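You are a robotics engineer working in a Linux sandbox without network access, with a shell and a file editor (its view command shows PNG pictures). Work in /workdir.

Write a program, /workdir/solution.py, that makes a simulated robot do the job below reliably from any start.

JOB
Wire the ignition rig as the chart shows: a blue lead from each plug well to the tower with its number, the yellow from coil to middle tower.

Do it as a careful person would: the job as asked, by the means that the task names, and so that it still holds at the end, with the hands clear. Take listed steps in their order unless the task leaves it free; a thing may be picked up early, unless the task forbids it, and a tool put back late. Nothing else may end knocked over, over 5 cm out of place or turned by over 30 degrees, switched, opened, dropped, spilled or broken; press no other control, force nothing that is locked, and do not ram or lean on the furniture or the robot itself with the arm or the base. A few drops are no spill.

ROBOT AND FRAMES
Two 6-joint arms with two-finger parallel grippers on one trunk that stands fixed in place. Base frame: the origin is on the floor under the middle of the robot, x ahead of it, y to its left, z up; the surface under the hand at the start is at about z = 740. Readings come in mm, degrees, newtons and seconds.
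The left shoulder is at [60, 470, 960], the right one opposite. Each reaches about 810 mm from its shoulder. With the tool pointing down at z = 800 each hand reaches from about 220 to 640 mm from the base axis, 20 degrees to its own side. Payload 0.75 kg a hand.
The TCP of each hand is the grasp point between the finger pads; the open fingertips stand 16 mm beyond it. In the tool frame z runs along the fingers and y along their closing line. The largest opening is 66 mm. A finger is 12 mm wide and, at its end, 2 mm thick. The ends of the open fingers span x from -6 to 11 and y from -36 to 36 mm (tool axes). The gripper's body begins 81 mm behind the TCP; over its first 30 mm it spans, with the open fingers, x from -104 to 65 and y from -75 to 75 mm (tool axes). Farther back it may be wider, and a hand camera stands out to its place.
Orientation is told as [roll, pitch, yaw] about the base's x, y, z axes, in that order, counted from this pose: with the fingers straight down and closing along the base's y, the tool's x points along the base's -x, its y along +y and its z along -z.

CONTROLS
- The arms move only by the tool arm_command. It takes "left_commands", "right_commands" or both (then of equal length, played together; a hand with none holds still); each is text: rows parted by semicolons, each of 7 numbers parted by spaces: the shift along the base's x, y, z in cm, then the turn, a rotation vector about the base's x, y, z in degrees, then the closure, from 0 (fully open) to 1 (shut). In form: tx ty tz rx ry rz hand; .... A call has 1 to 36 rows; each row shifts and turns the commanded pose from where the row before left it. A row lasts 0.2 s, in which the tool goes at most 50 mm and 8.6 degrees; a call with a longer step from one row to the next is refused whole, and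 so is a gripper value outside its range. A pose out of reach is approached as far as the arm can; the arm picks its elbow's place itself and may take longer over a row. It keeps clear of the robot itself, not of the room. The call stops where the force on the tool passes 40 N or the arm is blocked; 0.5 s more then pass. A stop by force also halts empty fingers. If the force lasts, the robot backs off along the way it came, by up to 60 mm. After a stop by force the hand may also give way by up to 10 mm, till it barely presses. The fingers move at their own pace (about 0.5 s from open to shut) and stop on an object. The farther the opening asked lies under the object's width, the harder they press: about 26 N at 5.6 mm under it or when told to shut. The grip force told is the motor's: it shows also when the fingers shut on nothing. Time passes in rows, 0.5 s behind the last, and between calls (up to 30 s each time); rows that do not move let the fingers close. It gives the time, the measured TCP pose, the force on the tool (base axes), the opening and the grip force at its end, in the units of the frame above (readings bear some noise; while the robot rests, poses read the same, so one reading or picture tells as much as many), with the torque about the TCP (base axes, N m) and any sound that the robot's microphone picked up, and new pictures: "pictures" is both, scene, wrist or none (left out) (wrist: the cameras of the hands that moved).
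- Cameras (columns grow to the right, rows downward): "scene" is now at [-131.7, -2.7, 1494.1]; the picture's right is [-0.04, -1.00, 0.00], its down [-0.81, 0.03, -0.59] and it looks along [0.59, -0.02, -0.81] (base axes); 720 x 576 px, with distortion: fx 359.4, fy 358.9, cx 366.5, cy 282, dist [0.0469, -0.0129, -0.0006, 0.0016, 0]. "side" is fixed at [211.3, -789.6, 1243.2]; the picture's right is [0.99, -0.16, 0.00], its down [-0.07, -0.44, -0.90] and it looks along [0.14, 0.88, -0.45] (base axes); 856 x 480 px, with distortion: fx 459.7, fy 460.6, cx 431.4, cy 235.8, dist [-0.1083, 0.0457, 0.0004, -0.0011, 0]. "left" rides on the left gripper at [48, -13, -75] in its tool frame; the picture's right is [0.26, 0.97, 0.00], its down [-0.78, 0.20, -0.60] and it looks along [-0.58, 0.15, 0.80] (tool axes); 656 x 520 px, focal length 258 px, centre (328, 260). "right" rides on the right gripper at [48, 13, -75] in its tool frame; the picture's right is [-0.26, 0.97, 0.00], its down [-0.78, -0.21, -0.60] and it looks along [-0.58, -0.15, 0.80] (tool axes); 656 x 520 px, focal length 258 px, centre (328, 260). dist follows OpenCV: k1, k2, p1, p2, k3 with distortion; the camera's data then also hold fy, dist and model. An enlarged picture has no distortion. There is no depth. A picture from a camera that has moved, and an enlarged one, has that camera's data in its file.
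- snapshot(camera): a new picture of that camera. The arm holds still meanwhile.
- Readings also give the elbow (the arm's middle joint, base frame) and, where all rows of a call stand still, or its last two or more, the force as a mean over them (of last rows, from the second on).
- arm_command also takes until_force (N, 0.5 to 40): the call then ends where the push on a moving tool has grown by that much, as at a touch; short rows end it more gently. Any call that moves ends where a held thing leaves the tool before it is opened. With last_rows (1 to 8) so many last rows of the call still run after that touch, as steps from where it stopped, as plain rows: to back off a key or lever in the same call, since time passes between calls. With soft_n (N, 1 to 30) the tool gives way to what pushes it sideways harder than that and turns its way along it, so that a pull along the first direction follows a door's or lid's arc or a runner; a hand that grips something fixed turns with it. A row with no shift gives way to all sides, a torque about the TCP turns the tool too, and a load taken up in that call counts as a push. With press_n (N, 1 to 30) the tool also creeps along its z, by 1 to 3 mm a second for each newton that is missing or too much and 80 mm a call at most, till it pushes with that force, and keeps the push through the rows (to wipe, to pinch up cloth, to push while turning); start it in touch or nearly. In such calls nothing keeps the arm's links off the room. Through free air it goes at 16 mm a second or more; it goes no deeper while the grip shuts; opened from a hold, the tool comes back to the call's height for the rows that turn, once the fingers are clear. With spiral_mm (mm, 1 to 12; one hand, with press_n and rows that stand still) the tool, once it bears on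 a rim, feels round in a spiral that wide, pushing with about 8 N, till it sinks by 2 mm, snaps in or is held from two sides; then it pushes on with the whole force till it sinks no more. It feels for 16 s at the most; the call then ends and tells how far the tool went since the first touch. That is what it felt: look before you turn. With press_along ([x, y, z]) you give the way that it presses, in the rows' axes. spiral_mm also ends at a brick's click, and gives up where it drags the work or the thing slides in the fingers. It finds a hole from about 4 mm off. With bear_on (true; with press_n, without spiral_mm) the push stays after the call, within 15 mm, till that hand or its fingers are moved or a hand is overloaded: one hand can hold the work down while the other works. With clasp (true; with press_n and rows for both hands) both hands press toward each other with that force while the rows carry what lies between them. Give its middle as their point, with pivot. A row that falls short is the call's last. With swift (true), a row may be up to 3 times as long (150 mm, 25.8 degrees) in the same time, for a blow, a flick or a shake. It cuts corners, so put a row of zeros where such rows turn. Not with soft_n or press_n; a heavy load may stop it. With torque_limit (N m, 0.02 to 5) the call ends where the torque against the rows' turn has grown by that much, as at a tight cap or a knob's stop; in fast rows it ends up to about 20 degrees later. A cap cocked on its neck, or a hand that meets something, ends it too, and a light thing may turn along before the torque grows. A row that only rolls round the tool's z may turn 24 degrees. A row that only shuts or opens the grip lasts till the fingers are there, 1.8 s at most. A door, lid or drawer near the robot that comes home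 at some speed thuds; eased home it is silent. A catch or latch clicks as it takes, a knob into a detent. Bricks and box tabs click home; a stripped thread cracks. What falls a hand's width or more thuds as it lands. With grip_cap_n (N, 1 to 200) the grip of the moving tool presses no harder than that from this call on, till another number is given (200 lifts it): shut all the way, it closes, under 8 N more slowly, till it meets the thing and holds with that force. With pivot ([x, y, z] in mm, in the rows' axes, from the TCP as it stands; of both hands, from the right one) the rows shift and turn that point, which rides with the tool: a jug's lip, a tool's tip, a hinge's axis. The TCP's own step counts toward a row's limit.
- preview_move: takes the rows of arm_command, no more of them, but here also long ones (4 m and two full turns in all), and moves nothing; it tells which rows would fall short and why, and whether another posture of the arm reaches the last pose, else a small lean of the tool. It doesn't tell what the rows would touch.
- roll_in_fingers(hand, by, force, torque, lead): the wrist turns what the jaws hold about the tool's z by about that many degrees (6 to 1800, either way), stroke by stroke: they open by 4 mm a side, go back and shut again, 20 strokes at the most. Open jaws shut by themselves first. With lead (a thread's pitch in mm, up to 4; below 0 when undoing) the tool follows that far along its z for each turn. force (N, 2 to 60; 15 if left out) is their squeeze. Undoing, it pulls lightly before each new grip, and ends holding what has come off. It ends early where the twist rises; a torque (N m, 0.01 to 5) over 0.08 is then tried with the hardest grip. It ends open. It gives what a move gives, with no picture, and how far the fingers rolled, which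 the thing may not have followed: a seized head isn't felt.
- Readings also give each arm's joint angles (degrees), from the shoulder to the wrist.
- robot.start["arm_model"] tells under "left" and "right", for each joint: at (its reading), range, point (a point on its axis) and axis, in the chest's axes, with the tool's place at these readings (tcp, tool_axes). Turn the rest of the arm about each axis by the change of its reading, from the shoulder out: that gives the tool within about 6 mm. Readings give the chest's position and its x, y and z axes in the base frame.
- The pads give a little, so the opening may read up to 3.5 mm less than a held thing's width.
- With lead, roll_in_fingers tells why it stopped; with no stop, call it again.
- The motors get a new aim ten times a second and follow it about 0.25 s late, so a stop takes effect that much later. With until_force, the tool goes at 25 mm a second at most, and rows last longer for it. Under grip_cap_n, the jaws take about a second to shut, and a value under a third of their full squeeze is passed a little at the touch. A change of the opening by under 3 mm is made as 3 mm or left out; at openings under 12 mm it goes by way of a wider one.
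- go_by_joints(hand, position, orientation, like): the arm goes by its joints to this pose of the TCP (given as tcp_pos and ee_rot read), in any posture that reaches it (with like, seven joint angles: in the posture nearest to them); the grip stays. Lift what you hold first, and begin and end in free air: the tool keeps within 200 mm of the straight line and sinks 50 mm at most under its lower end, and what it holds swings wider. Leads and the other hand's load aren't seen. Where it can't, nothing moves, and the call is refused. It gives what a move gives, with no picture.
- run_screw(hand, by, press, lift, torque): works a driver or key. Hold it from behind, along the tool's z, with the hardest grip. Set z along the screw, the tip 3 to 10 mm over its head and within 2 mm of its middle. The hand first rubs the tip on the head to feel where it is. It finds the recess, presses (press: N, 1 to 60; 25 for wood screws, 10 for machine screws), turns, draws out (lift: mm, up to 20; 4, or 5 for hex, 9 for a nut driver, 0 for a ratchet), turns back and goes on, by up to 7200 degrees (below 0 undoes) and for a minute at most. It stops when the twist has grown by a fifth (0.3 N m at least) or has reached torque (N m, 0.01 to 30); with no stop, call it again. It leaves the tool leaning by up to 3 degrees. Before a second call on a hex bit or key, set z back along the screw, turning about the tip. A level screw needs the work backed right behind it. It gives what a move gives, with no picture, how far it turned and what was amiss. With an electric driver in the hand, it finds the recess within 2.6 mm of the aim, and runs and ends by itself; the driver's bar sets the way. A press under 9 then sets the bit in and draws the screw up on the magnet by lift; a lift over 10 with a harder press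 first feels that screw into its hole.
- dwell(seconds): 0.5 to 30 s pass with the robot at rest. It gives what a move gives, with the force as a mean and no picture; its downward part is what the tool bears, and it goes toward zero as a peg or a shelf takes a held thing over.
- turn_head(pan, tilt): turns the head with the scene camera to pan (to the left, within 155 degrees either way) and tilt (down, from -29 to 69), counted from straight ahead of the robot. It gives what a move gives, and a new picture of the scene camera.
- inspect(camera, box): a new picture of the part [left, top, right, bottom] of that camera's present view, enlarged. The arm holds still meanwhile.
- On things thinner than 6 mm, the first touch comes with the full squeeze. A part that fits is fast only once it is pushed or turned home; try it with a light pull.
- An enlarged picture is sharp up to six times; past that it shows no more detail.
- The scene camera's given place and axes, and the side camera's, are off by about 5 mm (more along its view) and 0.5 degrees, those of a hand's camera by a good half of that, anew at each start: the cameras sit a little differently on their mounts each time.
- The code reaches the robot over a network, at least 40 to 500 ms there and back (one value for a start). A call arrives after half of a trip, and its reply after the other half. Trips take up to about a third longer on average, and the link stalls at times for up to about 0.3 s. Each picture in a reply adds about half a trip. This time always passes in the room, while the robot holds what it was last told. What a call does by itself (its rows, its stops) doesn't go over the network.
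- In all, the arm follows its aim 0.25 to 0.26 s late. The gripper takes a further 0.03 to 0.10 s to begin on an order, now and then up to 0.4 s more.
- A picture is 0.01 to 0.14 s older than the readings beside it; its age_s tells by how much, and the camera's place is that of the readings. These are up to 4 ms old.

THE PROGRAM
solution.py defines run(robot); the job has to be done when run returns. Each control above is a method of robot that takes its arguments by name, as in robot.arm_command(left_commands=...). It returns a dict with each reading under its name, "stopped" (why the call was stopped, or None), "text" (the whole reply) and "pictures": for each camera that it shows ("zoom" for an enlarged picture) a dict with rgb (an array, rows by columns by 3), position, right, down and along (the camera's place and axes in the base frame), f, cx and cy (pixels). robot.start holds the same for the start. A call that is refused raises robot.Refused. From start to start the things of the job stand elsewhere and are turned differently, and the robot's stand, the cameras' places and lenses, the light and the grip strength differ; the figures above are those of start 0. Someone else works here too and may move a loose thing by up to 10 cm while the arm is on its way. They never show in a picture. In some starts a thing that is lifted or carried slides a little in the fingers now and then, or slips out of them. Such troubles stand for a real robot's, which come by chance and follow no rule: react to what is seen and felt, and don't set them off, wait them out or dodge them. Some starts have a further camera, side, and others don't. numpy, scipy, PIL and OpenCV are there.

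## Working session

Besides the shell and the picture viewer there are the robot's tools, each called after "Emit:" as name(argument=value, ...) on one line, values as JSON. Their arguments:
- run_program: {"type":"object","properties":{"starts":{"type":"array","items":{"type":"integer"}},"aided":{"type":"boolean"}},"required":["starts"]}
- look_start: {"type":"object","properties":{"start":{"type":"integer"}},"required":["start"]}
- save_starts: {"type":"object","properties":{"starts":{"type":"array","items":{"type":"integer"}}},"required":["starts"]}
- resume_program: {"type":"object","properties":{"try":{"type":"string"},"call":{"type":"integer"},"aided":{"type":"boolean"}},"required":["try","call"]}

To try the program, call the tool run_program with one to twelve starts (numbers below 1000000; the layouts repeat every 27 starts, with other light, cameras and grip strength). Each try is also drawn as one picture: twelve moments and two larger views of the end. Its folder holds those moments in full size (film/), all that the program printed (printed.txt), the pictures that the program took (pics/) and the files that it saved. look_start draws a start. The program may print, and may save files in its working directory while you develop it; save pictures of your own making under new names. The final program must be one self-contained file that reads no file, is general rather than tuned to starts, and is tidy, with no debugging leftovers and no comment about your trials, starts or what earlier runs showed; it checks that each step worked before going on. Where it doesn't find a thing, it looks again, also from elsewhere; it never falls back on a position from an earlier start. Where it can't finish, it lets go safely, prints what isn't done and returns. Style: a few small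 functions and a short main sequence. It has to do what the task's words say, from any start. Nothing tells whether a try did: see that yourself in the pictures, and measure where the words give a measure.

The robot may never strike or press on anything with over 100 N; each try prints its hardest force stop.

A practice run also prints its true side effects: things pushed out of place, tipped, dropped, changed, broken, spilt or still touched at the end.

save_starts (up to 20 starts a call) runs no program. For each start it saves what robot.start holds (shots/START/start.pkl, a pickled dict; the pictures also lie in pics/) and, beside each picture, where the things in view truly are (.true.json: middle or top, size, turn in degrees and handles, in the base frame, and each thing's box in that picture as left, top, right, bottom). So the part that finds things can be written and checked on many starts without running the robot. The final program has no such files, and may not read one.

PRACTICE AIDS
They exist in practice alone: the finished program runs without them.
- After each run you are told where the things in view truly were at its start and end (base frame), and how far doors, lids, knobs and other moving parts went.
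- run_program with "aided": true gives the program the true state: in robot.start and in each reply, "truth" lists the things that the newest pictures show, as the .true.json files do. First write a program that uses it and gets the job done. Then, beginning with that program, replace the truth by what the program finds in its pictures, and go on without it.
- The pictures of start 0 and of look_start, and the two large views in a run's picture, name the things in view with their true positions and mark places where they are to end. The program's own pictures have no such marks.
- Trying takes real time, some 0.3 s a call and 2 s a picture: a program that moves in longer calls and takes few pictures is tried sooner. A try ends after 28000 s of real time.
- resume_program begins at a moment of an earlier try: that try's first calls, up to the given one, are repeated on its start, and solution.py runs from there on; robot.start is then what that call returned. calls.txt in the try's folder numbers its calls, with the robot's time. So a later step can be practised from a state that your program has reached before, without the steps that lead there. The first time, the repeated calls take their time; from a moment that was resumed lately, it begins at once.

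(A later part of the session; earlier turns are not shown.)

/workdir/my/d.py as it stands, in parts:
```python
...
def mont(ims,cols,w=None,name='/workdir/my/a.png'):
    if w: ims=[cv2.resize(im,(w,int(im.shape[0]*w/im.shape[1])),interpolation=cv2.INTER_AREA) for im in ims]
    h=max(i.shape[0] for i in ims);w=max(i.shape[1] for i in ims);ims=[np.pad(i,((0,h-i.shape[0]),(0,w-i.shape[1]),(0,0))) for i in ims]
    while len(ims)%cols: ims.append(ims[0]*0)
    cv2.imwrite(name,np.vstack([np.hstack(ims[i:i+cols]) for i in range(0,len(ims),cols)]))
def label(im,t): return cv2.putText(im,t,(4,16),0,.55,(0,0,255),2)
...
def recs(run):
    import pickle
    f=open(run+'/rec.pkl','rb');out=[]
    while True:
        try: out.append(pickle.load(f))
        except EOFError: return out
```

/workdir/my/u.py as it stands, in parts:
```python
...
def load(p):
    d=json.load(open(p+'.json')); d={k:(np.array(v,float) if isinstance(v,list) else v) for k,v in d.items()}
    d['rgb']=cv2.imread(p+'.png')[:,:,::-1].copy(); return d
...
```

```bash
cd /workdir && cat src/60_handle.py
```

```text
# ---------------------------------------------------------------- taking, laying and plugging a boot

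HIGH = 175.0  # the hands travel at this height
HANG = 380.0  # held at this height, the yellow lead hangs free
TILTS, ANY_TILTS, LEANS = (20, 12, 28), (20, 12, 28, 0, 40, -12, -24), range(-35, 36, 5)
RIG_BOXES = [((0, 90, 0), (200, 390, 132)), ((0, -37, 0), (200, 37, 117)), ((18, -60, 0), (200, 60, 139)),
             ((0, -132, 0), (200, -108, 76)), ((20, -150, 0), (200, -90, 94)), ((0, -190, -9), (200, 400, 2))]
FINGER = np.array([(-1, 1, 16), (9, 1, 16), (-5, 19, -10), (12, 19, -10), (-11, 42, -45), (16, 42, -45)])
PALM = np.vstack([grid((-20, 0, 20), (-75, 75), (-81, -111)), grid((-104, -75, -45, 70), (-30, 0, 30), [-81])])


def hand_points(opening):
    finger = FINGER + opening / 2 * Y
    return np.vstack([finger, finger * (1, -1, 1), PALM])


def clearance(pose, plugged):
    """How far the half open hand stays from the rig and the boots in it."""
    boxes = np.array(RIG_BOXES + [(SOCKETS[name] - (55, 10, 200), SOCKETS[name] + 10) for name in plugged], float)
    points = (pose[0] + hand_points(28) @ pose[1].T)[:, None]
    return np.maximum(boxes[:, 0] - points, points - boxes[:, 1]).max(2).min()


def straddle(boot, axes, opening, above):
    """The pose at which the fingers are on both sides of a lying boot, their lowest corner that far above the bench."""
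    lowest = ((hand_points(opening) - (3, 0, 16)) @ axes[2]).min()
    depth = min((boot.radius - above + lowest) / -axes[2, 2], 8)
    return boot.place - axes @ (3, 0, 16 - depth), axes


def grasp_axes(arm, boot, plugged, tilts=TILTS):
    """The most upright way of holding the hand at the boot that is in reach and clear of the rig and the robot."""
    options = []
    for tilt, lean in itertools.product(tilts, LEANS):
        pose = straddle(boot, attitude(yaw_of(boot.axis), tilt + boot.tilt(), lean), 20, 0)
        gap = clearance(pose, plugged)
        if gap > 3:
            options.append((abs(lean) * (1 + tilt / 25) + abs(tilt - 20) / 2 + 3 * max(0, 10 - gap), pose))
    for _, (tcp, axes) in sorted(options, key=lambda option: option[0]):
        far = (arm.turned @ tcp + arm.origin)[0] + (PALM @ axes[0]).min() > 200
        if arm.reaches((tcp, axes)) and arm.reaches((tcp + 45 * Z, axes)) and (far or arm.allows((tcp - 3 * (X + Z), axes))):
            return axes
    return None


def overhead(arm, pose, height=HIGH):
    """The pose raised to that height, and drawn toward the shoulder as far as the reach asks."""
    tcp = np.r_[pose[0][:2], height]
    inward = unit((arm.pivots[1] - arm.origin) @ arm.turned - tcp) * (1, 1, 0)
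    return next((tcp + d * inward for d in range(0, 120, 15) if arm.reaches((tcp + d * inward, pose[1]))), tcp), pose[1]


def rise(*arms):
    move({arm: (arm.pose[0] + 15 * Z - 30 * arm.pose[1][:, 2], arm.pose[1]) for arm in arms}, 15)
    move({arm: overhead(arm, arm.pose, max(HIGH, arm.pose[0][2])) for arm in arms})


def let_go(*arms):
    for arm in arms:
        arm.opening, arm.held = 27.0, None
    drive({arm: arm.aim for arm in arms})
    rise(*arms)
    park(*arms)


def take(arm, boot, plugged, tilts=TILTS):
    """Grips a boot where it lies, after a close look at it."""
    axes, arm.opening = grasp_axes(arm, boot, plugged, tilts), 2 * boot.radius + 10
    if axes is None:
        raise Failed("a boot lies out of reach")
    hover = straddle(boot, axes, arm.opening, 0)[0] + 42 * np.cross(boot.axis, axes[:, 1]), axes
    travel({arm: overhead(arm, hover)}, 45)
    travel({arm: (hover[0] + 20 * Z, axes)})
    travel({arm: hover})
    view = arm.look(boot.surroundings(30))
    raw = view  # DEBUG
    view = view.vivid()
    seen = max((boot.fitted(view, wide * np.array([3, 3, 2, 3, 4]), 5 * wide).fitted(view, [2, 1, 2, 4, 2], 2) for wide in (1, 2, 2.5)),
               key=lambda boot: boot.quality)
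    axes = grasp_axes(arm, seen, plugged, tilts) if seen.quality > 0.22 else None
    log('take', dump('take', raw, b=seen.__dict__, b0=boot.__dict__), arm.side, seen.kind, seen.place, 'off', seen.place - boot.place, 'yaw %.0f pitch %.0f' % (yaw_of(seen.axis), seen.tilt()), 'q', seen.quality, None if axes is None else axes[:, 2].round(2).tolist())  # DEBUG
    if axes is None:
        raise Failed("a boot doesn't lie where it seemed to")
    tcp = straddle(seen, axes, arm.opening, 1.5)[0]
    travel({arm: (tcp + 26 * Z, axes)})
    arm.glide((tcp, axes), -Z, 14 * Z)
    arm.grip(2 * seen.radius + 1)
    arm.glide(straddle(seen, axes, 16, 1), -Z, 14 * Z)
    tcp, axes = arm.pose
    arm.grip(0)
    log('held', (seen.place - tcp) @ axes, arm.gap)  # DEBUG
    if not 7 < arm.gap < 2 * seen.radius - 2:
        raise Failed("the fingers have missed a boot")
    arm.held = Boot(seen.kind, (seen.place - tcp) @ axes * (1, 0, 1), seen.axis @ axes * (1, 0, 1))


def lift(arms, height=130.0):
    """Lifts the boots that the hands have taken, with their cable slack."""
    poses = {arm: (arm.pose[0] - 12 * arm.pose[1] @ arm.held.axis + 45 * Z, arm.pose[1]) for arm in arms}
    travel(poses, 15)
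    travel({arm: overhead(arm, pose, height) for arm, pose in poses.items()}, 20)


def draw_out(arm):
    """Pulls the yellow lead out from under the others and up till it hangs free, turns it round, and lowers it before
    the middle tower so that its free end comes to lie at the bench's right edge."""
    x = min(arm.pose[0][0], -70)
    for *place, yaw in [(x, -215, 70, -90), (x - 20, -225, HANG, -90), (-130, -120, HANG, 0), (-100, 10, 340, 90),
                        (-90, 40, 260, 90), (-85, 80, 180, 90), (-80, 70, 120, 90), (-77, 20, 110, 45)]:
        travel({arm: overhead(arm, arm.holding(np.array(place), yaw), place[2])}, 20)


def lay(places, plugged):
    """Lays the held boots down on the bench, each at its (place, yaw), and lets go."""
    poses = {}
    for arm, (place, yaw) in places.items():
        boot = Boot(arm.held.kind, place + (arm.held.radius + 4) * Z, heading(yaw))
        axes = grasp_axes(arm, boot, plugged, [arm.held.tilt()])
        poses[arm] = arm.holding(boot.place + 15 * Z, yaw) if axes is None else (boot.place - axes @ arm.held.place, axes)
    ways = [{arm: overhead(arm, pose, 130) for arm, pose in poses.items()}]
    ways += [{arm: (tcp + height * Z, axes) for arm, (tcp, axes) in poses.items()} for height in (25, 8, 0)]
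    for way in ways:
        if not move(way, 20):
            break
    let_go(*poses)


def sight(arm, name):
    """Looks between the fingers: notes how the boot sits in them, and gives the place where the socket is seen."""
    mouth = SOCKETS[name]
    view = arm.look(np.vstack([*arm.held.moved(*arm.pose).surroundings(14), mouth - 25 * Z]))
    view.edges(1)
    near, squash = view.within(arm.pose), min(1, (arm.gap + 2.5) / (2 * arm.held.radius))
    guesses = [Boot(arm.held.kind, arm.held.place, heading(180, tilt)) for tilt in (-15, -3, 9, 21, 33)] + [arm.held]
    held = max((guess.fitted(near, [4, 0.5, 2.5, 4, 1], 6, arm.shows, squash) for guess in guesses), key=lambda boot: boot.quality)
    held = held.fitted(near, [1.5, 0.5, 1.5, 3, 1], 2, arm.shows, squash)
    tcp, axes = arm.pose
    points, tangents = outline([socket_solid(name)], view.eye, 0.8, [held.moved(tcp, axes).solid])
    shown = arm.shows((points - tcp) @ axes)
    shift, quality = search(lambda shifts, blur: (view.match(points + shifts[:, None], tangents, blur) * shown).sum(1) / (shown.sum() + 1),
                            np.zeros(3), [0.8, 2.5, 2.5], np.geomspace(6, 1, 12), 200)
    log('sight', dump('sight', view, h=held.__dict__, pose=arm.pose, pts=points[shown] + shift, gap=arm.gap, name=name, h0=arm.held.__dict__), name, 'held', held.place, 'tilt %.0f' % np.degrees(np.arcsin(held.axis[2])), 'dtip', held.tip - arm.held.tip, held.quality, 'socket', shift, quality, 'gap', arm.gap)  # DEBUG
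    arm.held = held
    return mouth + shift


def facing(arm, tip):
    """The pose that points the held boot into the rig with its tip at that place, leaning as little as the reach allows."""
    home = tip * (0, 1, 1) - (GRIP - 15) * X
    lean = -arm.sign * next((lean for lean in range(0, 40, 4) if arm.reaches(arm.holding(home, 0, -arm.sign * lean))), 40)
    axes = arm.holding(tip, 0, lean)[1]
    return tip - axes @ arm.held.tip, axes


def line_up(arm, name):
    """Brings the held boot in line with the socket, just short of it. Gives the socket's place."""
    for _ in range(3):
        tcp, axes = facing(arm, SOCKETS[name])
        travel({arm: (tcp - 42 * X, axes)}, 20)
        travel({arm: (tcp - 27 * X, axes)})
        arm.glide((tcp - 10 * X, axes), X, arm.held.tip)
        arm.grip(0)
        mouth = sight(arm, name)
        if not arm.holds() or arm.held.quality < 0.2 or not (-9 < arm.held.place[0] < 14 and 7 < arm.held.tilt() < 38):
            raise Failed("a boot sits badly in the fingers")
        if arm.pose[1][0] @ arm.held.axis > np.cos(np.radians(1.8)):
            break
    return mouth


def enter(arm, mouth):
    """Sets the tip of the held boot into the mouth. Gives how the joints lag on that way when they bear nothing."""
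    tip, axes = arm.held.tip, arm.pose[1]
    arm.glide((mouth - 2 * X - axes @ tip, axes), X, tip)
    lag = arm.lag
    arm.glide((mouth + 5 * X - axes @ tip, axes), X, tip)
    return lag


def push_home(arm, mouth, lag):
    """Pushes the entered boot straight along the socket, harder where it sticks, till it snaps in."""
    force, axes = 8, arm.pose[1]
    while force < 33:
        before = arm.held.moved(*arm.pose)
        place = before.place + (mouth - before.place) * (0, 0.5, 0.5)
        moving = arm.press((place - axes @ arm.held.place, axes), lag, force)
        tip = arm.held.moved(*arm.pose).tip
        log('  push', force, tip - mouth, (arm.held.moved(*arm.pose).place - mouth)[1:], turn_of(arm.pose[1] @ axes.T), arm.force)  # DEBUG
        if "snap" in arm.heard:
            log('SNAP', force, tip - mouth)  # DEBUG
            return True
        astray = np.linalg.norm((tip - mouth)[1:]) > 6 or tip[0] - mouth[0] > arm.held.reach - GRIP + 5
        if not moving or astray or (force > 10 and tip[0] - mouth[0] < 3.5):
            break
        force += 3 * (tip[0] - before.tip[0] < 0.8)
    log('NOSNAP', force, tip - mouth)  # DEBUG
    return False


def withdraw(arm, mouth, lag):
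    """Pulls the held boot straight out of the socket's mouth."""
    axes = arm.pose[1]
    lag = lag - 2 * arm.play * np.sign(np.linalg.solve(arm.jacobian(arm.held.place), np.r_[X, 0, 0, 0]))
    force = 0
    for _ in range(20):
        before = arm.held.moved(*arm.pose)
        if not arm.press((before.place - 2 * X - axes @ arm.held.place, axes), lag, -force):
            break
        tip = arm.held.moved(*arm.pose).tip
        log('  pull', force, tip - mouth)  # DEBUG
        if tip[0] < mouth[0] + 1:
            drive({arm: arm.joints + lag})
            break
        force = min(force + 4 * (before.tip[0] - tip[0] < 1.5), 28)


def plug(arm, name):
    """Plugs the held boot into the socket and lets go of it."""
    travel({arm: overhead(arm, facing(arm, SOCKETS[name] - 42 * X), SOCKETS[name][2] + 70)}, 20)
    for offset in (0 * Z, 0 * Z, 1.4 * Z, -1.4 * Z, 1.4 * Y, -1.4 * Y):
        mouth = line_up(arm, name)
        lag = enter(arm, mouth + offset)
        if push_home(arm, mouth + offset, lag):
            drive({arm: arm.joints + lag - arm.play * np.sign(np.linalg.solve(arm.jacobian(arm.held.place), np.r_[X, 0, 0, 0]))})
            arm.slack = np.zeros(6)
            let_go(arm)
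            return
        withdraw(arm, mouth, lag)
    travel({arm: facing(arm, SOCKETS[name] - 42 * X)}, 20)
    raise Failed(f"a boot won't go into {name}")
```

```bash
cd /workdir && cat src/70_job.py; cat my/dbg.py my/l.sh my/build.sh my/exp.py my/ed.py
```

```text
# ---------------------------------------------------------------- the job

FRONT = -275.0  # here a lifted lead is clear of the loops of the plugged ones
SPAN = 328.0  # from one boot of the slack yellow lead to the other


class Job:
    """Each step gives True once its part is done, and is tried again till then."""

    def __init__(self, robot):
        self.robot, self.plugged = robot, set()
        self.left, self.right = self.arms = Arm(robot, "left"), Arm(robot, "right")
        self.couples = []  # where the boots of each blue lead have been seen
        _JOB.append(self)  # DEBUG
        self.rests = {}  # where each hand lays its boot down if a step fails

    def persist(self, step, *details, times=8):
        self.rests = {}
        for _ in range(times):
            try:
                if step(*details):
                    return True
            except (Failed, self.robot.Refused) as trouble:
                print(f"Trying again: {trouble}.")
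                log('TROUBLE', trouble)  # DEBUG
                self.clear_hands()
        return False

    def clear_hands(self):
        for arm in self.arms:
            if not arm.holds():
                let_go(arm)
        self.put_down()

    def put_down(self):
        if any(arm.holds() for arm in self.arms):
            lay({arm: self.rests[arm] for arm in self.arms if arm.holds()}, self.plugged)

    def find_rig(self):
        park(*self.arms)
        self.head = Head(self.robot)
        log('head', self.head.origin, turn_of(self.head.turned), self.head.quality)  # DEBUG
        for arm in self.arms:
            calibrate(arm, self.head)
            rise(arm)
            park(arm)
        return True

    def survey(self, colour=None):
        """Looks over the bench, and also from above if a boot of that colour's leads is missing."""
        head = self.head
        survey = Survey(head.view.eye, self.plugged)
        hidden = apparent((np.array([170, 0, 833]) - head.origin) @ head.turned, head.view.eye)
        for ys in ((-270, 190), (90, 520)):
            survey.add(head.look(grid((-305, 50), ys, [0])), (BENCH - hidden) @ head.turned[0] > 0)
        for arm, y in ((self.right, -110), (self.left, 340)):
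            if survey.lacks(colour):
                arm.opening = OPEN
                travel({arm: overhead(arm, (np.array([-160, y, 0]), attitude(0, -12)), 270)}, 45)
                tcp, axes = arm.pose
                shown = arm.shows((BENCH.reshape(-1, 3) + 12 * X - tcp) @ axes).reshape(BENCH.shape[:2])
                survey.add(arm.look(), shown & (BENCH[..., 0] < -90) & (np.abs(BENCH[..., 1] - y) < 260))
                park(arm)
        log('survey', dump('survey', [v for v, _ in survey.views], shown=[np.packbits(s) for _, s in survey.views], plugged=set(self.plugged), boots=[b.__dict__ for b in survey.boots]), len(survey.views), ' '.join('%s%s(%d,%d)%d' % (b.colour[0], b.kind[0], *b.place[:2], yaw_of(b.axis)) for b in survey.boots))  # DEBUG
        return survey

    def can_take(self, arm, boot, tilts=TILTS):
        return grasp_axes(arm, boot, self.plugged, tilts) is not None

    def connect(self, arm, name):
        plug(arm, name)
        self.plugged.add(name)

    def blue_leads(self, survey, begun=()):
        """The blue leads that are loose or begun, as (black boot, gray boot), those nearest to the rig first."""
        blacks, grays = survey.ends("blue", "black"), [*begun, *survey.ends("blue", "gray")]
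        doubts = np.zeros((len(blacks), len(grays)))
        for i, black in enumerate(blacks):
            for j, (doubt, _) in enumerate(survey.link(black, grays)):
                doubts[i, j] = doubt - 4 * any(np.abs(seen - (black.place, grays[j].place)).max() < 15 for seen in self.couples)
        log('doubts', doubts.round(1).tolist())  # DEBUG
        leads = [(blacks[i], grays[j]) for i, j in zip(*linear_sum_assignment(np.minimum(doubts, 18))) if doubts[i, j] < 18]
        self.couples += [np.array([black.place, gray.place]) for black, gray in leads]
        if survey.lacks("blue") or len(leads) < sum(f"well {number}" not in self.plugged for number in range(1, 5)):
            paired = [boot for lead in leads for boot in lead]
            leads += [(survey.far_end(gray), gray) for gray in grays if gray not in paired]
            leads += [(black, survey.far_end(black)) for black in blacks if black not in paired]
        return sorted(leads, key=lambda lead: -lead[0].place[0] - lead[1].place[0])

    def tug(self, arm, boot, rest):
        """Pulls a lead by one boot, which is laid down at the rest."""
        log('tug', arm.side, rest)  # DEBUG
        self.rests = {arm: rest}
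        take(arm, boot, self.plugged, ANY_TILTS)
        lift([arm])
        lay(self.rests, self.plugged)

    def fetch(self, survey, lead, tilts):
        """Lifts a lead by both its boots (left, right). If one is too near the rig or the bench's edge, the lead is
        pulled away from there by the other instead. False if neither can be taken."""
        boots = dict(zip(self.arms, lead))
        if all(self.can_take(arm, boot, tilts) for arm, boot in boots.items()):
            for arm, boot in boots.items():
                take(arm, boot, self.plugged, tilts)
            lift(self.arms)
            return True
        for arm, other in sorted(zip(self.arms, lead[::-1]), key=lambda choice: not self.can_take(choice[0], boots[choice[0]], tilts)):
            if self.can_take(arm, boots[arm], ANY_TILTS):
                self.tug(arm, boots[arm], survey.spot(-205 if other.place[0] > -140 else -85, 120 + 310 * arm.sign, 90 * arm.sign))
                return True
        return False

    def ready_yellow(self):
        """Lays the yellow lead so that the lower leads can be taken, and won't cover its right boot once they are in."""
        survey = self.survey("yellow")
        boots = survey.ends("yellow", "gray")[:2]
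        if not boots:
            raise Failed("the yellow lead is not to be seen")
        right, left = sorted(boots if len(boots) > 1 else [*boots, survey.far_end(*boots)], key=lambda boot: boot.place[1])
        lower = np.vstack([X] + [survey.link(black, [gray])[0][1] for black, gray in self.blue_leads(survey)[:2]])
        log('covers', on_bench(survey.charts["yellow"], lower[None]).max())  # DEBUG
        if on_bench(survey.charts["yellow"], lower[None]).max() > 0.7 or not self.can_take(self.right, right, ANY_TILTS):
            places = grid(range(-246, -49, 2), range(-190, -149, 5), [0])
            apart = np.abs(places[:, :1] - lower[lower[:, 1] < 230, 0]).min(1)
            place = survey.roomiest(places, -90, 0.4 * np.minimum(apart, 55) - 0.02 * np.linalg.norm(places - (-110, -165, 0), axis=1))
            self.rests = {self.left: (place + SPAN * Y, 90), self.right: (place, -90)}
            log('lane', place)  # DEBUG
            self.fetch(survey, (left, right), ANY_TILTS)
            self.put_down()
        elif right.place[1] > -130 or right.place[0] > -38 or not self.can_take(self.right, right):
            self.tug(self.right, right, survey.spot(np.clip(right.place[0], -215, -78), -165, -90))
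        else:
            return True
        return False

    def wire_yellow(self):
        arm = self.right
        if "tower middle" not in self.plugged:
            boots = self.survey("yellow").ends("yellow", "gray")
            self.rests = {arm: (np.array([-140, 165, 45]), 90)}
            if boots:
                take(arm, min(boots, key=lambda boot: boot.place[1]), self.plugged)
                draw_out(arm)
                self.connect(arm, "tower middle")
        else:
            boot = self.survey().far_end(seated("tower middle"))
            self.rests = {arm: (np.array([-125, -262, 0]), -95)}
            take(arm, boot, self.plugged)
            lift([arm], 100)
            self.connect(arm, "coil")
        return "coil" in self.plugged

    def wire_blue(self, number):
        tower, well, survey = f"tower {number}", f"well {number}", self.survey("blue")
        begun = [seated(tower)] if tower in self.plugged else []
        leads = [lead for lead in self.blue_leads(survey, begun) if not begun or lead[1] in begun]
        leads.sort(key=lambda lead: all(np.linalg.norm(boot.place - place) > 30 for boot in lead for place, _ in self.rests.values()))
        for black, gray in leads:
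            lane = np.clip((black.place[0] + gray.place[0]) / 2, -215, -190 if self.plugged else -85)
            self.rests = {self.left: survey.spot(lane, 395, 90), self.right: survey.spot(lane, -85, -90)}
            if begun:
                take(self.left, black, self.plugged)
                lift([self.left])
            elif self.fetch(survey, (black, gray), TILTS):
                break
        if self.right.holds():
            self.carry(SOCKETS[tower])
            self.connect(self.right, tower)
        if self.left.holds():
            self.connect(self.left, well)
        return well in self.plugged

    def carry(self, tower):
        """Brings the blue lead in the hands before the rig, around and over the leads that are in."""
        if self.plugged:
            middle = np.mean([arm.pose[0][1] for arm in self.arms])
            travel({arm: arm.holding(np.array([FRONT, middle + 230 * arm.sign, HIGH]), 90 * arm.sign) for arm in self.arms}, 20)
        travel({self.right: self.right.holding(np.array([-90, tower[1] - 20, HIGH]), 0),
                self.left: self.left.holding(np.array([-90, tower[1] + 340, HIGH]), 25)}, 20)


def run(robot):
    job = Job(robot)
    if job.persist(job.find_rig, times=3):
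        job.persist(job.ready_yellow, times=4)
        for step in ((job.wire_blue, 2), (job.wire_blue, 4), (job.wire_yellow,), (job.wire_blue, 1), (job.wire_blue, 3)):
            if not job.persist(*step):
                break
    job.survey("blue")  # DEBUG
    dump('rig', [job.head.look(grid((-60, 20), ys, (30, 120))) for ys in ((-150, 60), (100, 380))], plugged=job.plugged)  # DEBUG
    missing = [name for name in SOCKETS if name not in job.plugged]
    print("Not plugged: " + ", ".join(missing) if missing else "All five leads are plugged in.")




import pickle, time
np.set_printoptions(precision=1, suppress=True, linewidth=200)
_N = [0]
def dump(tag, view, **kw):
    _N[0] += 1
    vs = view if isinstance(view, list) else [view]
    pickle.dump(dict(views=[dict(png=cv2.imencode('.png', v.rgb.astype(np.uint8))[1], f=v.f, centre=v.centre, eye=v.eye, axes=v.axes) for v in vs], **kw), open('%03d_%s.pkl' % (_N[0], tag), 'wb'))
    return _N[0]
_LOG = open('log.txt', 'w')
_LAST = {}
_CALLS = [0]
def log(*a):
    print(*[('%.2f' % v if isinstance(v, (float, np.floating)) else v) for v in a], file=_LOG, flush=True)
def trace(aims, reply):
    _LAST.update(reply)
    extra = {k: v for k, v in reply.items() if v and ('sound' in k or k == 'stopped' or 'heard' in k or 'reach' in k) or 'leant' in k}
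    if extra and extra != {'heard': 'snap'}: log('EVENT %.1f' % reply['clock'], str(extra)[:160])
    for A in aims:
        log('   . %.1f' % reply['clock'], A.side[0], A.pose[0], 'lag', A.aim - A.joints, 'F', A.force, 'gap', A.gap, extra or '')
def true_boots(A, truth):
    E = [np.array(e) for l in truth if 'lead' in l['name'] for e in l.get('corners', [])]
    out = []
    for t in truth:
        if 'boot' in t['name'] and E:
            c = np.array(t['centre']); e = min(E, key=lambda e: np.linalg.norm(e - c)); ax = unit(c - e) @ A.turned
            kind = 'black' if 'plug' in t['name'] else 'gray'
            out.append(Boot(kind, (c - A.origin) @ A.turned + ax * ((9 if kind == 'black' else 14.5) - GRIP), ax))
    return out
_ARMS = {}
_JOB = []
_REC = open('rec.pkl', 'wb')
_trace0 = trace
def trace(aims, reply):
    _trace0(aims, reply)
    for A in aims: _ARMS[A.side] = A
    st = {s: {k: (v.__dict__ if isinstance(v, Boot) else v) for k, v in A.__dict__.items() if k not in ('robot', 'camera')} | dict(eye=A.camera.eye, axes=A.camera.axes) for s, A in _ARMS.items()}
    if _JOB and hasattr(_JOB[-1], 'head'):
        J = _JOB[-1]; st['job'] = dict(plugged=set(J.plugged), couples=J.couples[-8:], rests={a.side: r for a, r in J.rests.items()}, head=(J.head.origin, J.head.turned, J.head.view.eye, J.head.view.axes, J.head.view.f, J.head.view.centre, J.head.view.rgb.shape))
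    pickle.dump(dict(reply={k: v for k, v in reply.items() if k not in ('pictures', 'text', 'truth')}, st=st, moved=[A.side for A in aims]), _REC); _REC.flush()
def revive(robot, st):
    arms = []
    for side in ('left', 'right'):
        A = Arm.__new__(Arm); A.__dict__.update(st[side]); A.robot = robot
        for k, v in st[side].items():
            if isinstance(v, dict) and 'kind' in v: setattr(A, k, Boot(v['kind'], v['place'], v['axis'], v['quality']))
        A.camera = View(dict(rgb=np.zeros((520, 656, 3)), f=258, cx=328, cy=260, right=X, down=Y, along=Z), A.eye, A.axes); arms.append(A); _ARMS[side] = A
    return arms
def peek(A, tag):
    if 'truth' not in A.robot.start: return
    r = A.robot.snapshot(camera='scene')
    T = r['truth']; T = T['things'] if isinstance(T, dict) else T
    E = [(np.array(e) - A.origin) @ A.turned for l in T if 'coil lead' in l['name'] for e in l.get('corners', [])]
    log('peek', tag, A.pose[0], 'ends', *E)
def revive_job(robot, st):
    J = Job.__new__(Job); J.robot = robot; J.left, J.right = J.arms = tuple(revive(robot, st)); j = st['job']; _JOB.append(J)
    J.plugged, J.couples, J.rests = j['plugged'], j['couples'], {a: j['rests'][a.side] for a in J.arms if a.side in j['rests']}
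    H = J.head = Head.__new__(Head); H.robot = robot; H.origin, H.turned, eye, axes, f, c, shape = j['head']
    H.view = View(dict(rgb=np.zeros(shape), f=f, cx=c[0] + .5, cy=c[1] + .5, right=X, down=Y, along=Z), eye, axes)
    return J
#!/bin/bash
for r in "$@"; do echo "== $r"; grep -v '^   \.\|^  pu\|^view\|^offsets\|^mount' $r/log.txt | sed 's/  */ /g'; done
#!/bin/bash
cd /workdir; cat src/*.py > my/sol.py; if [ -n "$1" ]; then cat my/sol.py "$@" > solution.py; else cp my/sol.py solution.py; fi
# usage: python3 my/exp.py runs/X call file.py  -> solution.py with ST = arms' state at that call
import sys,pickle,base64,subprocess;sys.path.insert(0,'/workdir/my')
from d import recs
run,call,f=sys.argv[1:4]
t=float([l for l in open(run+'/calls.txt') if l.split()[0]==call][0].split()[1])
st=[r for r in recs(run) if r['reply']['clock']<=t+.06][-1]['st']
open('/tmp/st.py','w').write("\nimport base64\nST=pickle.loads(base64.b64decode(%r))\n"%base64.b64encode(pickle.dumps(st)))
subprocess.run(['my/build.sh','my/dbg.py','/tmp/st.py',f])
def sub(f,*pairs):
    f='/workdir/src/'+f if '/' not in f else f
    s=open(f).read()
    for a,b in zip(pairs[::2],pairs[1::2]):
        assert s.count(a)==1,(f,a,s.count(a))
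        s=s.replace(a,b)
    open(f,'w').write(s)
def cut(f,a,b,new):
    f='/workdir/src/'+f
    s=open(f).read();i=s.index(a);j=s.index(b,i) if b else len(s)
    open(f,'w').write(s[:i]+new+s[j:])
```

```bash
cd /workdir && sed -n 35,100p src/20_view.py; my/l.sh runs/022_start13 | cut -c1-260; cat my/d.py my/t15.py
```

```text
        """The part of the picture that shows the points, to be enlarged by at most so many times."""
        size = np.array(self.rgb.shape[1::-1])
        where = self.pixels(np.array(points, float).reshape(-1, 3))
        half = size / 2 * np.clip((np.ptp(where, axis=0) / size).max(), 1 / most, 1)
        middle = np.clip((where.min(0) + where.max(0)) / 2, half, size - half)
        return [int(round(v)) for v in (*(middle - half), *(middle + half))]

    def edges(self, blur):
        """The strength (0 to 1) and doubled direction of the edges, smeared by about blur pixels."""
        level = int(round(2 * np.log2(blur)))
        if not self.fields:
            smooth = cv2.GaussianBlur(self.rgb, (0, 0), 0.8)
            gx, gy = cv2.Scharr(smooth, -1, 1, 0) / 32, cv2.Scharr(smooth, -1, 0, 1) / 32
            size = np.sqrt((gx ** 2 + gy ** 2).sum(2)) + 1e-3
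            floor = 1.5 + 0.02 * cv2.GaussianBlur(smooth.mean(2), (0, 0), 4) + cv2.GaussianBlur(size, (0, 0), 3)
            field = np.dstack([(gy ** 2 - gx ** 2).sum(2), -2 * (gx * gy).sum(2)])
            self.fields["sharp"] = field / (size * (size + floor))[..., None]
        if level not in self.fields:
            sigma = 2 ** (level / 2)
            self.fields[level] = cv2.GaussianBlur(self.fields["sharp"], (0, 0), sigma) * np.float32(max(1, sigma) ** 0.5)
        return self.fields[level]

    def match(self, points, tangents, blur):
        """How well each point of each candidate outline lies on an edge of its direction."""
        way = unit(self.pixels(points + tangents) - self.pixels(points))
        field = self.sample(self.edges(blur), points)
        return field[..., 0] * (way[..., 0] ** 2 - way[..., 1] ** 2) + field[..., 1] * 2 * way[..., 0] * way[..., 1]


def register(view, shift, angle, coarse):
    """Corrects the view's pose so that the rig's outline lies on the picture; gives the quality of the fit."""
    points, tangents = rig_outline(view.eye)

    def score(poses, blur):
        turns = turn(poses[:, 3:])
        return view.match((points - view.eye - poses[:, None, :3]) @ turns + view.eye, tangents @ turns, blur).mean(1)

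    best, quality = search(score, np.zeros(6), [*shift, *angle], np.geomspace(coarse, 0.7, 26), 200)
    view.eye, view.axes = view.eye + best[:3], turn(best[3:]) @ view.axes
    return quality


class Head:
    """The scene camera. It finds the rig; origin and turned give the rig's frame in the robot's."""

    def __init__(self, robot):
        self.robot = robot
        self.view = View(robot.snapshot(camera="scene")["pictures"]["scene"])
        self.origin, self.turned = self.rough_place()
        self.view.eye, self.view.axes = (self.view.eye - self.origin) @ self.turned, self.turned.T @ self.view.axes
        close = self.look([(0, -200, 0), (0, 410, 0), (60, 410, 130)])
        points, tangents = rig_outline(close.eye)

        def score(places, blur):
            turns = turn(-places[:, 3:] * Z)
            return close.match(points @ turns + places[:, None, :3], tangents @ turns, blur).mean(1)

        place, _ = search(score, np.zeros(4), [10, 10, 1, 2], np.geomspace(6, 1, 16), 200)
        self.origin, self.turned = self.origin + self.turned @ place[:3], self.turned @ turn(place[3] * Z)
        close.eye, close.axes = (close.eye - place[:3]) @ turn(place[3] * Z), turn(-place[3] * Z) @ close.axes
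        self.quality = register(close, [7] * 3, [0.5] * 3, 2)
        self.view.eye, self.view.axes = close.eye, close.axes

    def rough_place(self):
        """Finds the rig by its red head and cap and its blue coil."""
        r, g, b = cv2.split(self.view.rgb + 8)
== runs/022_start13
head [503.8 -67.4 738.5] [ 0. 0. -0.4] 0.44
survey 11 2 bg(-83,-172)-83 yg(-49,260)86 bg(-31,-85)-87 yg(-71,-69)-90 bg(-208,-154)-88 bb(-214,335)89 bb(-33,405)88 bb(-272,398)89 bb(-123,316)92 bg(-268,-91)-88
doubts [[25.2, 36.1, 2.6, 14.9], [20.9, 2.4, 36.1, 42.0], [38.3, 42.2, 17.3, 2.6], [2.2, 18.0, 20.1, 34.3]]
covers 0.00
tug right (array([ -52., -161., 0.]), -90)
take 12 right gray [-74. -69. 9.7] off [-2. 0.1 1.3] yaw -94 pitch 1 q 0.34 [-0.0, -0.01, -1.0]
held [3.4 0. 9.1] 10.10
survey 13 2 bg(-83,-172)-84 yg(-48,-160)-88 bg(-31,-85)-87 yg(-47,168)87 bg(-208,-154)-88 bb(-214,335)89 bb(-33,405)88 bb(-272,398)89 bb(-122,316)92 bg(-267,-91)-89
doubts [[25.3, 36.2, -1.5, 14.8], [21.9, -0.6, 37.3, 43.0], [38.7, 42.0, 17.5, -1.3], [-1.8, 18.2, 20.1, 34.0]]
covers 0.00
survey 14 2 bg(-83,-172)-83 yg(-48,-160)-88 bg(-31,-85)-87 yg(-47,169)87 bg(-208,-154)-88 bb(-214,335)89 bb(-33,405)88 bb(-272,398)89 bb(-122,316)92 bg(-267,-91)-88
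doubts [[25.3, 36.4, -1.5, 14.8], [22.0, -0.6, 37.1, 43.0], [38.6, 42.3, 17.3, -1.4], [-1.9, 17.7, 20.1, 34.1]]
take 15 left black [-34.2 402. 11.6] off [-0.8 -3.2 3.3] yaw 91 pitch 1 q 0.32 [0.56, 0.23, -0.8]
held [ 1.4 1.8 13.9] 11.70
take 16 right gray [-33.1 -84.4 9.9] off [-1.6 1.3 1.6] yaw -90 pitch 1 q 0.36 [0.33, -0.22, -0.92]
held [ 3.2 -0.8 14.2] 10.10
EVENT 152.0 {'stopped': 'stopped in row 6 (left hand): the arm was blocked; the commanded pose is now the measured one'}
TROUBLE a hand was stopped on its way
EVENT 153.8 {'stopped': 'stopped in row 6 (left hand): the arm was blocked; the commanded pose is now the measured one'}
EVENT 154.8 {'heard': 'thud'}
survey 17 2 yg(-45,168)81 yg(-47,-161)-89 bg(-84,-172)-84 bg(-66,-6)-107 bg(-208,-154)-88 bb(-214,335)89 bb(-272,398)89 bb(-94,334)-109 bg(-267,-91)-89 bb(-123,316)94
doubts [[25.2, 41.6, -1.5, 14.9], [38.8, 39.4, 17.7, -1.3], [32.5, 17.7, 42.4, 46.7], [-1.8, 35.9, 20.5, 34.9]]
take 18 left black [-105.2 332.4 15.9] off [-10.9 -2.2 7.6] yaw -93 pitch -8 q 0.19 None
TROUBLE a boot doesn't lie where it seemed to
survey 19 2 yg(-45,168)82 yg(-47,-161)-88 bg(-84,-172)-83 bg(-66,-5)-107 bg(-208,-154)-88 bb(-214,335)89 bb(-272,398)89 bb(-94,334)-109 bg(-267,-91)-88 bb(-123,316)94
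doubts [[25.3, 41.8, -1.4, 15.1], [38.4, 39.5, 17.3, -1.3], [32.1, 13.6, 41.9, 46.3], [-2.0, 35.8, 20.0, 34.0]]
take 20 left black [-105.5 330.4 14.6] off [-11.2 -4.2 6.2] yaw -93 pitch -8 q 0.20 None
TROUBLE a boot doesn't lie where it seemed to
survey 21 2 yg(-45,168)82 yg(-47,-161)-89 bg(-84,-172)-84 bg(-66,-5)-108 bg(-208,-154)-88 bb(-214,335)89 bb(-272,398)89 bb(-94,334)-109 bg(-267,-91)-89 bb(-123,316)94
doubts [[25.2, 42.2, -1.4, 14.8], [38.8, 39.5, 18.0, -1.0], [32.0, 13.9, 41.8, 46.3], [-1.8, 35.9, 20.7, 34.9]]
take 22 left black [-105.6 330.3 13.4] off [-11.3 -4.3 5. ] yaw -93 pitch -7 q 0.20 None
TROUBLE a boot doesn't lie where it seemed to
survey 23 2 yg(-45,168)82 yg(-47,-161)-89 bg(-84,-172)-83 bg(-66,-6)-108 bg(-208,-154)-88 bb(-214,335)89 bb(-272,398)89 bb(-94,334)-109 bg(-268,-91)-88 bb(-123,316)94
doubts [[25.1, 41.8, -1.5, 14.7], [38.5, 39.5, 17.4, -1.2], [32.0, 14.8, 41.9, 46.4], [-2.0, 35.6, 19.9, 34.0]]
take 24 left black [-105.9 329.5 12.8] off [-11.6 -4.9 4.5] yaw -93 pitch -7 q 0.20 None
TROUBLE a boot doesn't lie where it seemed to
survey 25 2 yg(-45,168)82 yg(-47,-161)-89 bg(-84,-172)-84 bg(-66,-5)-107 bg(-208,-154)-88 bb(-214,335)89 bb(-272,398)89 bb(-94,334)-109 bg(-267,-91)-89 bb(-123,316)94
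doubts [[25.3, 42.0, -1.2, 15.0], [38.8, 39.5, 17.8, -1.4], [32.2, 13.8, 42.0, 46.3], [-2.0, 35.8, 20.2, 34.3]]
take 26 left black [-105.7 326.5 15.7] off [-11.5 -8.1 7.4] yaw -93 pitch -14 q 0.21 None
TROUBLE a boot doesn't lie where it seemed to
survey 27 2 yg(-45,168)82 yg(-47,-161)-89 bg(-84,-172)-83 bg(-66,-5)-107 bg(-208,-154)-88 bb(-214,335)89 bb(-272,398)89 bb(-94,334)-109 bg(-267,-91)-89 bb(-123,316)94
doubts [[25.3, 42.2, -1.3, 14.7], [38.6, 39.4, 17.4, -1.2], [32.0, 13.6, 42.0, 46.4], [-1.8, 35.9, 20.2, 34.3]]
take 28 left black [-105.2 332.5 16. ] off [-11. -2. 7.7] yaw -93 pitch -8 q 0.20 None
TROUBLE a boot doesn't lie where it seemed to
survey 29 2 yg(-45,168)82 yg(-47,-161)-88 bg(-84,-172)-84 bg(-66,-6)-107 bg(-208,-154)-88 bb(-214,335)89 bb(-272,398)89 bb(-94,334)-109 bg(-267,-91)-89 bb(-123,316)94
doubts [[25.2, 42.0, -1.3, 15.0], [39.1, 39.9, 17.7, -1.0], [32.2, 13.8, 42.0, 46.3], [-1.8, 35.9, 20.1, 34.1]]
take 30 left black [-105.3 331.2 14. ] off [-11.1 -3.5 5.6] yaw -93 pitch -7 q 0.20 None
TROUBLE a boot doesn't lie where it seemed to
survey 31 2 yg(-45,168)82 yg(-47,-161)-88 bg(-84,-172)-84 bg(-66,-5)-108 bg(-208,-154)-88 bb(-214,335)89 bb(-272,398)89 bb(-94,334)-109 bg(-267,-91)-89 bb(-123,316)94
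import numpy as np,cv2
np.set_printoptions(precision=1,suppress=True,linewidth=200)
def draw(v,*PP,gam=.6,s=1):
    im=(255*(v.rgb[:,:,::-1]/255.)**gam).astype(np.uint8).copy()
    if s!=1: im=cv2.resize(im,None,fx=s,fy=s,interpolation=cv2.INTER_AREA if s<1 else cv2.INTER_CUBIC)
    for P,c in zip(PP,[(0,255,0),(255,0,255),(0,255,255),(255,255,0),(0,0,255)]*9):
        for u in (v.pixels(np.array(P,float).reshape(-1,3))+.5)*s-.5:
            if 0<=u[0]<im.shape[1]-1 and 0<=u[1]<im.shape[0]-1: cv2.circle(im,tuple(int(k) for k in np.round(u*8)),5,c,-1,cv2.LINE_AA,3)
    return im
def mont(ims,cols,w=None,name='/workdir/my/a.png'):
    if w: ims=[cv2.resize(im,(w,int(im.shape[0]*w/im.shape[1])),interpolation=cv2.INTER_AREA) for im in ims]
    h=max(i.shape[0] for i in ims);w=max(i.shape[1] for i in ims);ims=[np.pad(i,((0,h-i.shape[0]),(0,w-i.shape[1]),(0,0))) for i in ims]
    while len(ims)%cols: ims.append(ims[0]*0)
    cv2.imwrite(name,np.vstack([np.hstack(ims[i:i+cols]) for i in range(0,len(ims),cols)]))
def label(im,t): return cv2.putText(im,t,(4,16),0,.55,(0,0,255),2)
def undump(f):
    import pickle,sol
    d=pickle.load(open(f,'rb'));V=[]
    for w in d['views']:
        V.append(sol.View(dict(rgb=cv2.imdecode(w['png'],1),f=w['f'],cx=w['centre'][0]+.5,cy=w['centre'][1]+.5,right=[1,0,0],down=[0,1,0],along=[0,0,1]),w['eye'],w['axes']))
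    d['views']=V;d['v']=V[0] if V else None;return d
def recs(run):
    import pickle
    f=open(run+'/rec.pkl','rb');out=[]
    while True:
        try: out.append(pickle.load(f))
        except EOFError: return out
# ortho views of survey dumps with the stored boots
import sys;sys.path.insert(0,'/workdir/my')
from d import *;from sol import *
def ortho(f,s=1.0):
    d=undump(f);G=np.stack(np.meshgrid(np.arange(130,-330,-s),np.arange(540,-260,-s),[6.],indexing='ij'),-1)[:,:,0]
    im=np.zeros(G.shape)
    for v in d['views']:
        o=v.sample(v.rgb,G);m=v.sample(np.ones(v.rgb.shape[:2],np.float32),G)>.999;im[m]=o[m]
    im=(255*(im[:,:,::-1]/255)**.7).astype(np.uint8).copy()
    px=lambda p:(int((540-p[1])/s),int((130-p[0])/s))
    for b in d['boots']: cv2.arrowedLine(im,px(b['rear']),px(b['tip']),(0,255,0) if b['kind']=='gray' else (255,0,255),1,cv2.LINE_AA)
    return label(im,f.split('/')[-2]+' '+f.split('/')[-1][:3])
if __name__=='__main__':
    c=int(sys.argv[1]);mont([ortho(f,max(1,c*800/1900)) for f in sys.argv[2:]],c)
```

```bash
cd /workdir && python3 my/t15.py 2 runs/022_start13/014_survey.pkl runs/022_start13/017_survey.pkl; python3 - <<'E'
import sys;sys.path.insert(0,'my')
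from d import *
R=recs('runs/022_start13')
for r in R:
    t=r['reply']['clock']
    if 128<t<156: print('%.1f'%t,r['moved'],np.array(r['reply']['left_joint angles']),np.array(r['reply']['right_joint angles']))
import pickle
s=pickle.load(open('shots/0/start.pkl','rb'));print(s['arm_model']['left']['range'],s['arm_model']['right']['range'])
E
```

```text
128.3 ['right'] [  33.3   30.4    0.   123.2  -83.6   29.3 -154.8] [ 48.   42.5   0.   84.9 -31.7  51.5 157. ]
129.1 ['right'] [  33.3   30.4    0.   123.2  -83.6   29.3 -154.8] [ 48.3  43.5   0.   84.9 -32.1  51.4 157.8]
129.8 ['right'] [  33.3   30.4    0.   123.2  -83.6   29.3 -154.8] [ 48.3  43.6   0.   84.9 -32.3  51.3 157.7]
130.6 ['right'] [  33.3   30.4    0.   123.2  -83.6   29.3 -154.8] [ 48.3  43.7   0.   84.8 -32.2  51.3 157.7]
131.6 ['right'] [  33.3   30.4    0.   123.2  -83.6   29.3 -154.8] [ 48.3  43.7   0.   84.8 -32.5  51.3 158.2]
132.4 ['right'] [  33.3   30.4    0.   123.2  -83.6   29.3 -154.8] [ 48.2  44.3   0.   84.9 -32.8  50.5 158.1]
133.1 ['right'] [  33.3   30.4    0.   123.2  -83.7   29.3 -154.8] [ 48.2  44.4   0.   84.9 -32.8  50.5 158.2]
133.9 ['right'] [  33.3   30.4    0.   123.2  -83.7   29.3 -154.8] [ 48.2  44.4   0.   84.9 -32.9  50.5 158.3]
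134.7 ['right'] [  33.3   30.4    0.   123.2  -83.7   29.3 -154.8] [ 48.3  44.4   0.   84.9 -33.   50.5 158.4]
135.5 ['right'] [  33.3   30.4    0.   123.2  -83.7   29.3 -154.8] [ 48.3  44.4   0.   84.9 -33.   50.5 158.4]
136.6 ['right'] [  33.3   30.4    0.   123.2  -83.7   29.3 -154.8] [ 48.3  44.5   0.   84.9 -33.2  50.6 158.5]
138.2 ['left', 'right'] [  34.6   23.     0.   122.2  -70.1   31.5 -169.3] [ 49.   41.9   0.   81.9 -30.4  56.6 155.3]
150.4 ['left', 'right'] [ 42.7  13.5   0.  119.8 -55.5  34.4 168.6] [ 54.   33.5   0.   77.7 -26.6  61.4 151.1]
152.0 ['right', 'left'] [ 43.2  11.7   0.  116.9 -44.   41.5 145. ] [ 54.   32.4   0.   75.9 -22.6  63.2 127.9]
153.8 ['left', 'right'] [ 42.9  17.7   0.  106.8 -15.2  57.6 125.5] [ 54.   29.3   0.   81.5 -11.3  69.3 139. ]
154.8 ['left', 'right'] [ 42.5  17.7   0.  107.1 -15.9  57.4 126.3] [ 53.8  29.3   0.   81.4 -11.8  69.2 138.5]
[[-175.0, 175.0], [-104.0, 70.0], [0.0, 0.0], [2.0, 178.0], [-175.0, 175.0], [-105.0, 126.0], [-175.0, 175.0]] [[-175.0, 175.0], [-104.0, 70.0], [0.0, 0.0], [2.0, 178.0], [-175.0, 175.0], [-105.0, 126.0], [-175.0, 175.0]]
```

View /workdir/my/a.png

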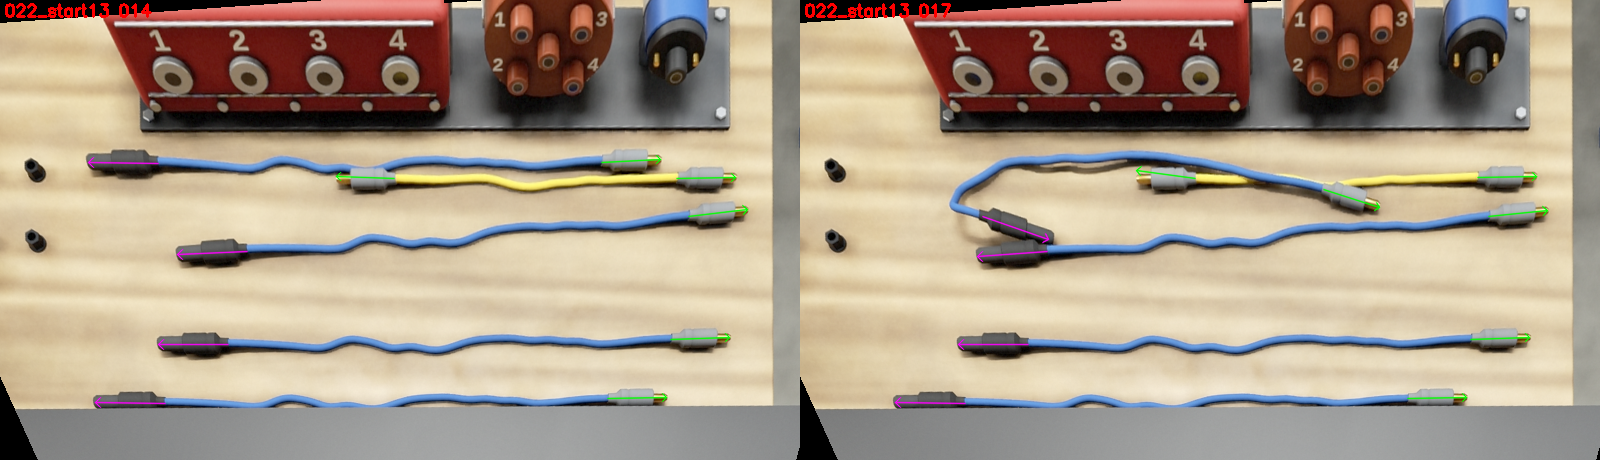

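```bash
cd /workdir && ls shots runs | tr '\n' ' '; python3 - <<'E'
import sys;sys.path.insert(0,'my')
from d import *
import pickle
ims=[]
for n in range(14):
    s=pickle.load(open(f'shots/{n}/start.pkl','rb'));im=s['pictures']['scene']['rgb'][230:440,130:600,::-1]
    ims.append(label(cv2.resize((255*(im/255.)**.8).astype(np.uint8),None,fx=1.35,fy=1.35,interpolation=cv2.INTER_CUBIC),str(n)))
mont(ims,3)
E
```

```text
runs: 002_start0 003_start0 004_start0 005_start2 005_start3 005_start6 006_start30 007_start1 007_start4 007_start5 007_start8 008_start4 008_start5 009_start5 010_start3 011_start3 012_start3 013_start3 014_start11 015_start11 016_start11 017_start11 018_start0 018_start11 018_start3 019_start11 019_start3 019_start8 020_start8 021_start3 022_start1 022_start13 022_start5 022_start6  shots: 0 1 10 11 12 13 2 3 4 5 6 7 8 9 
```

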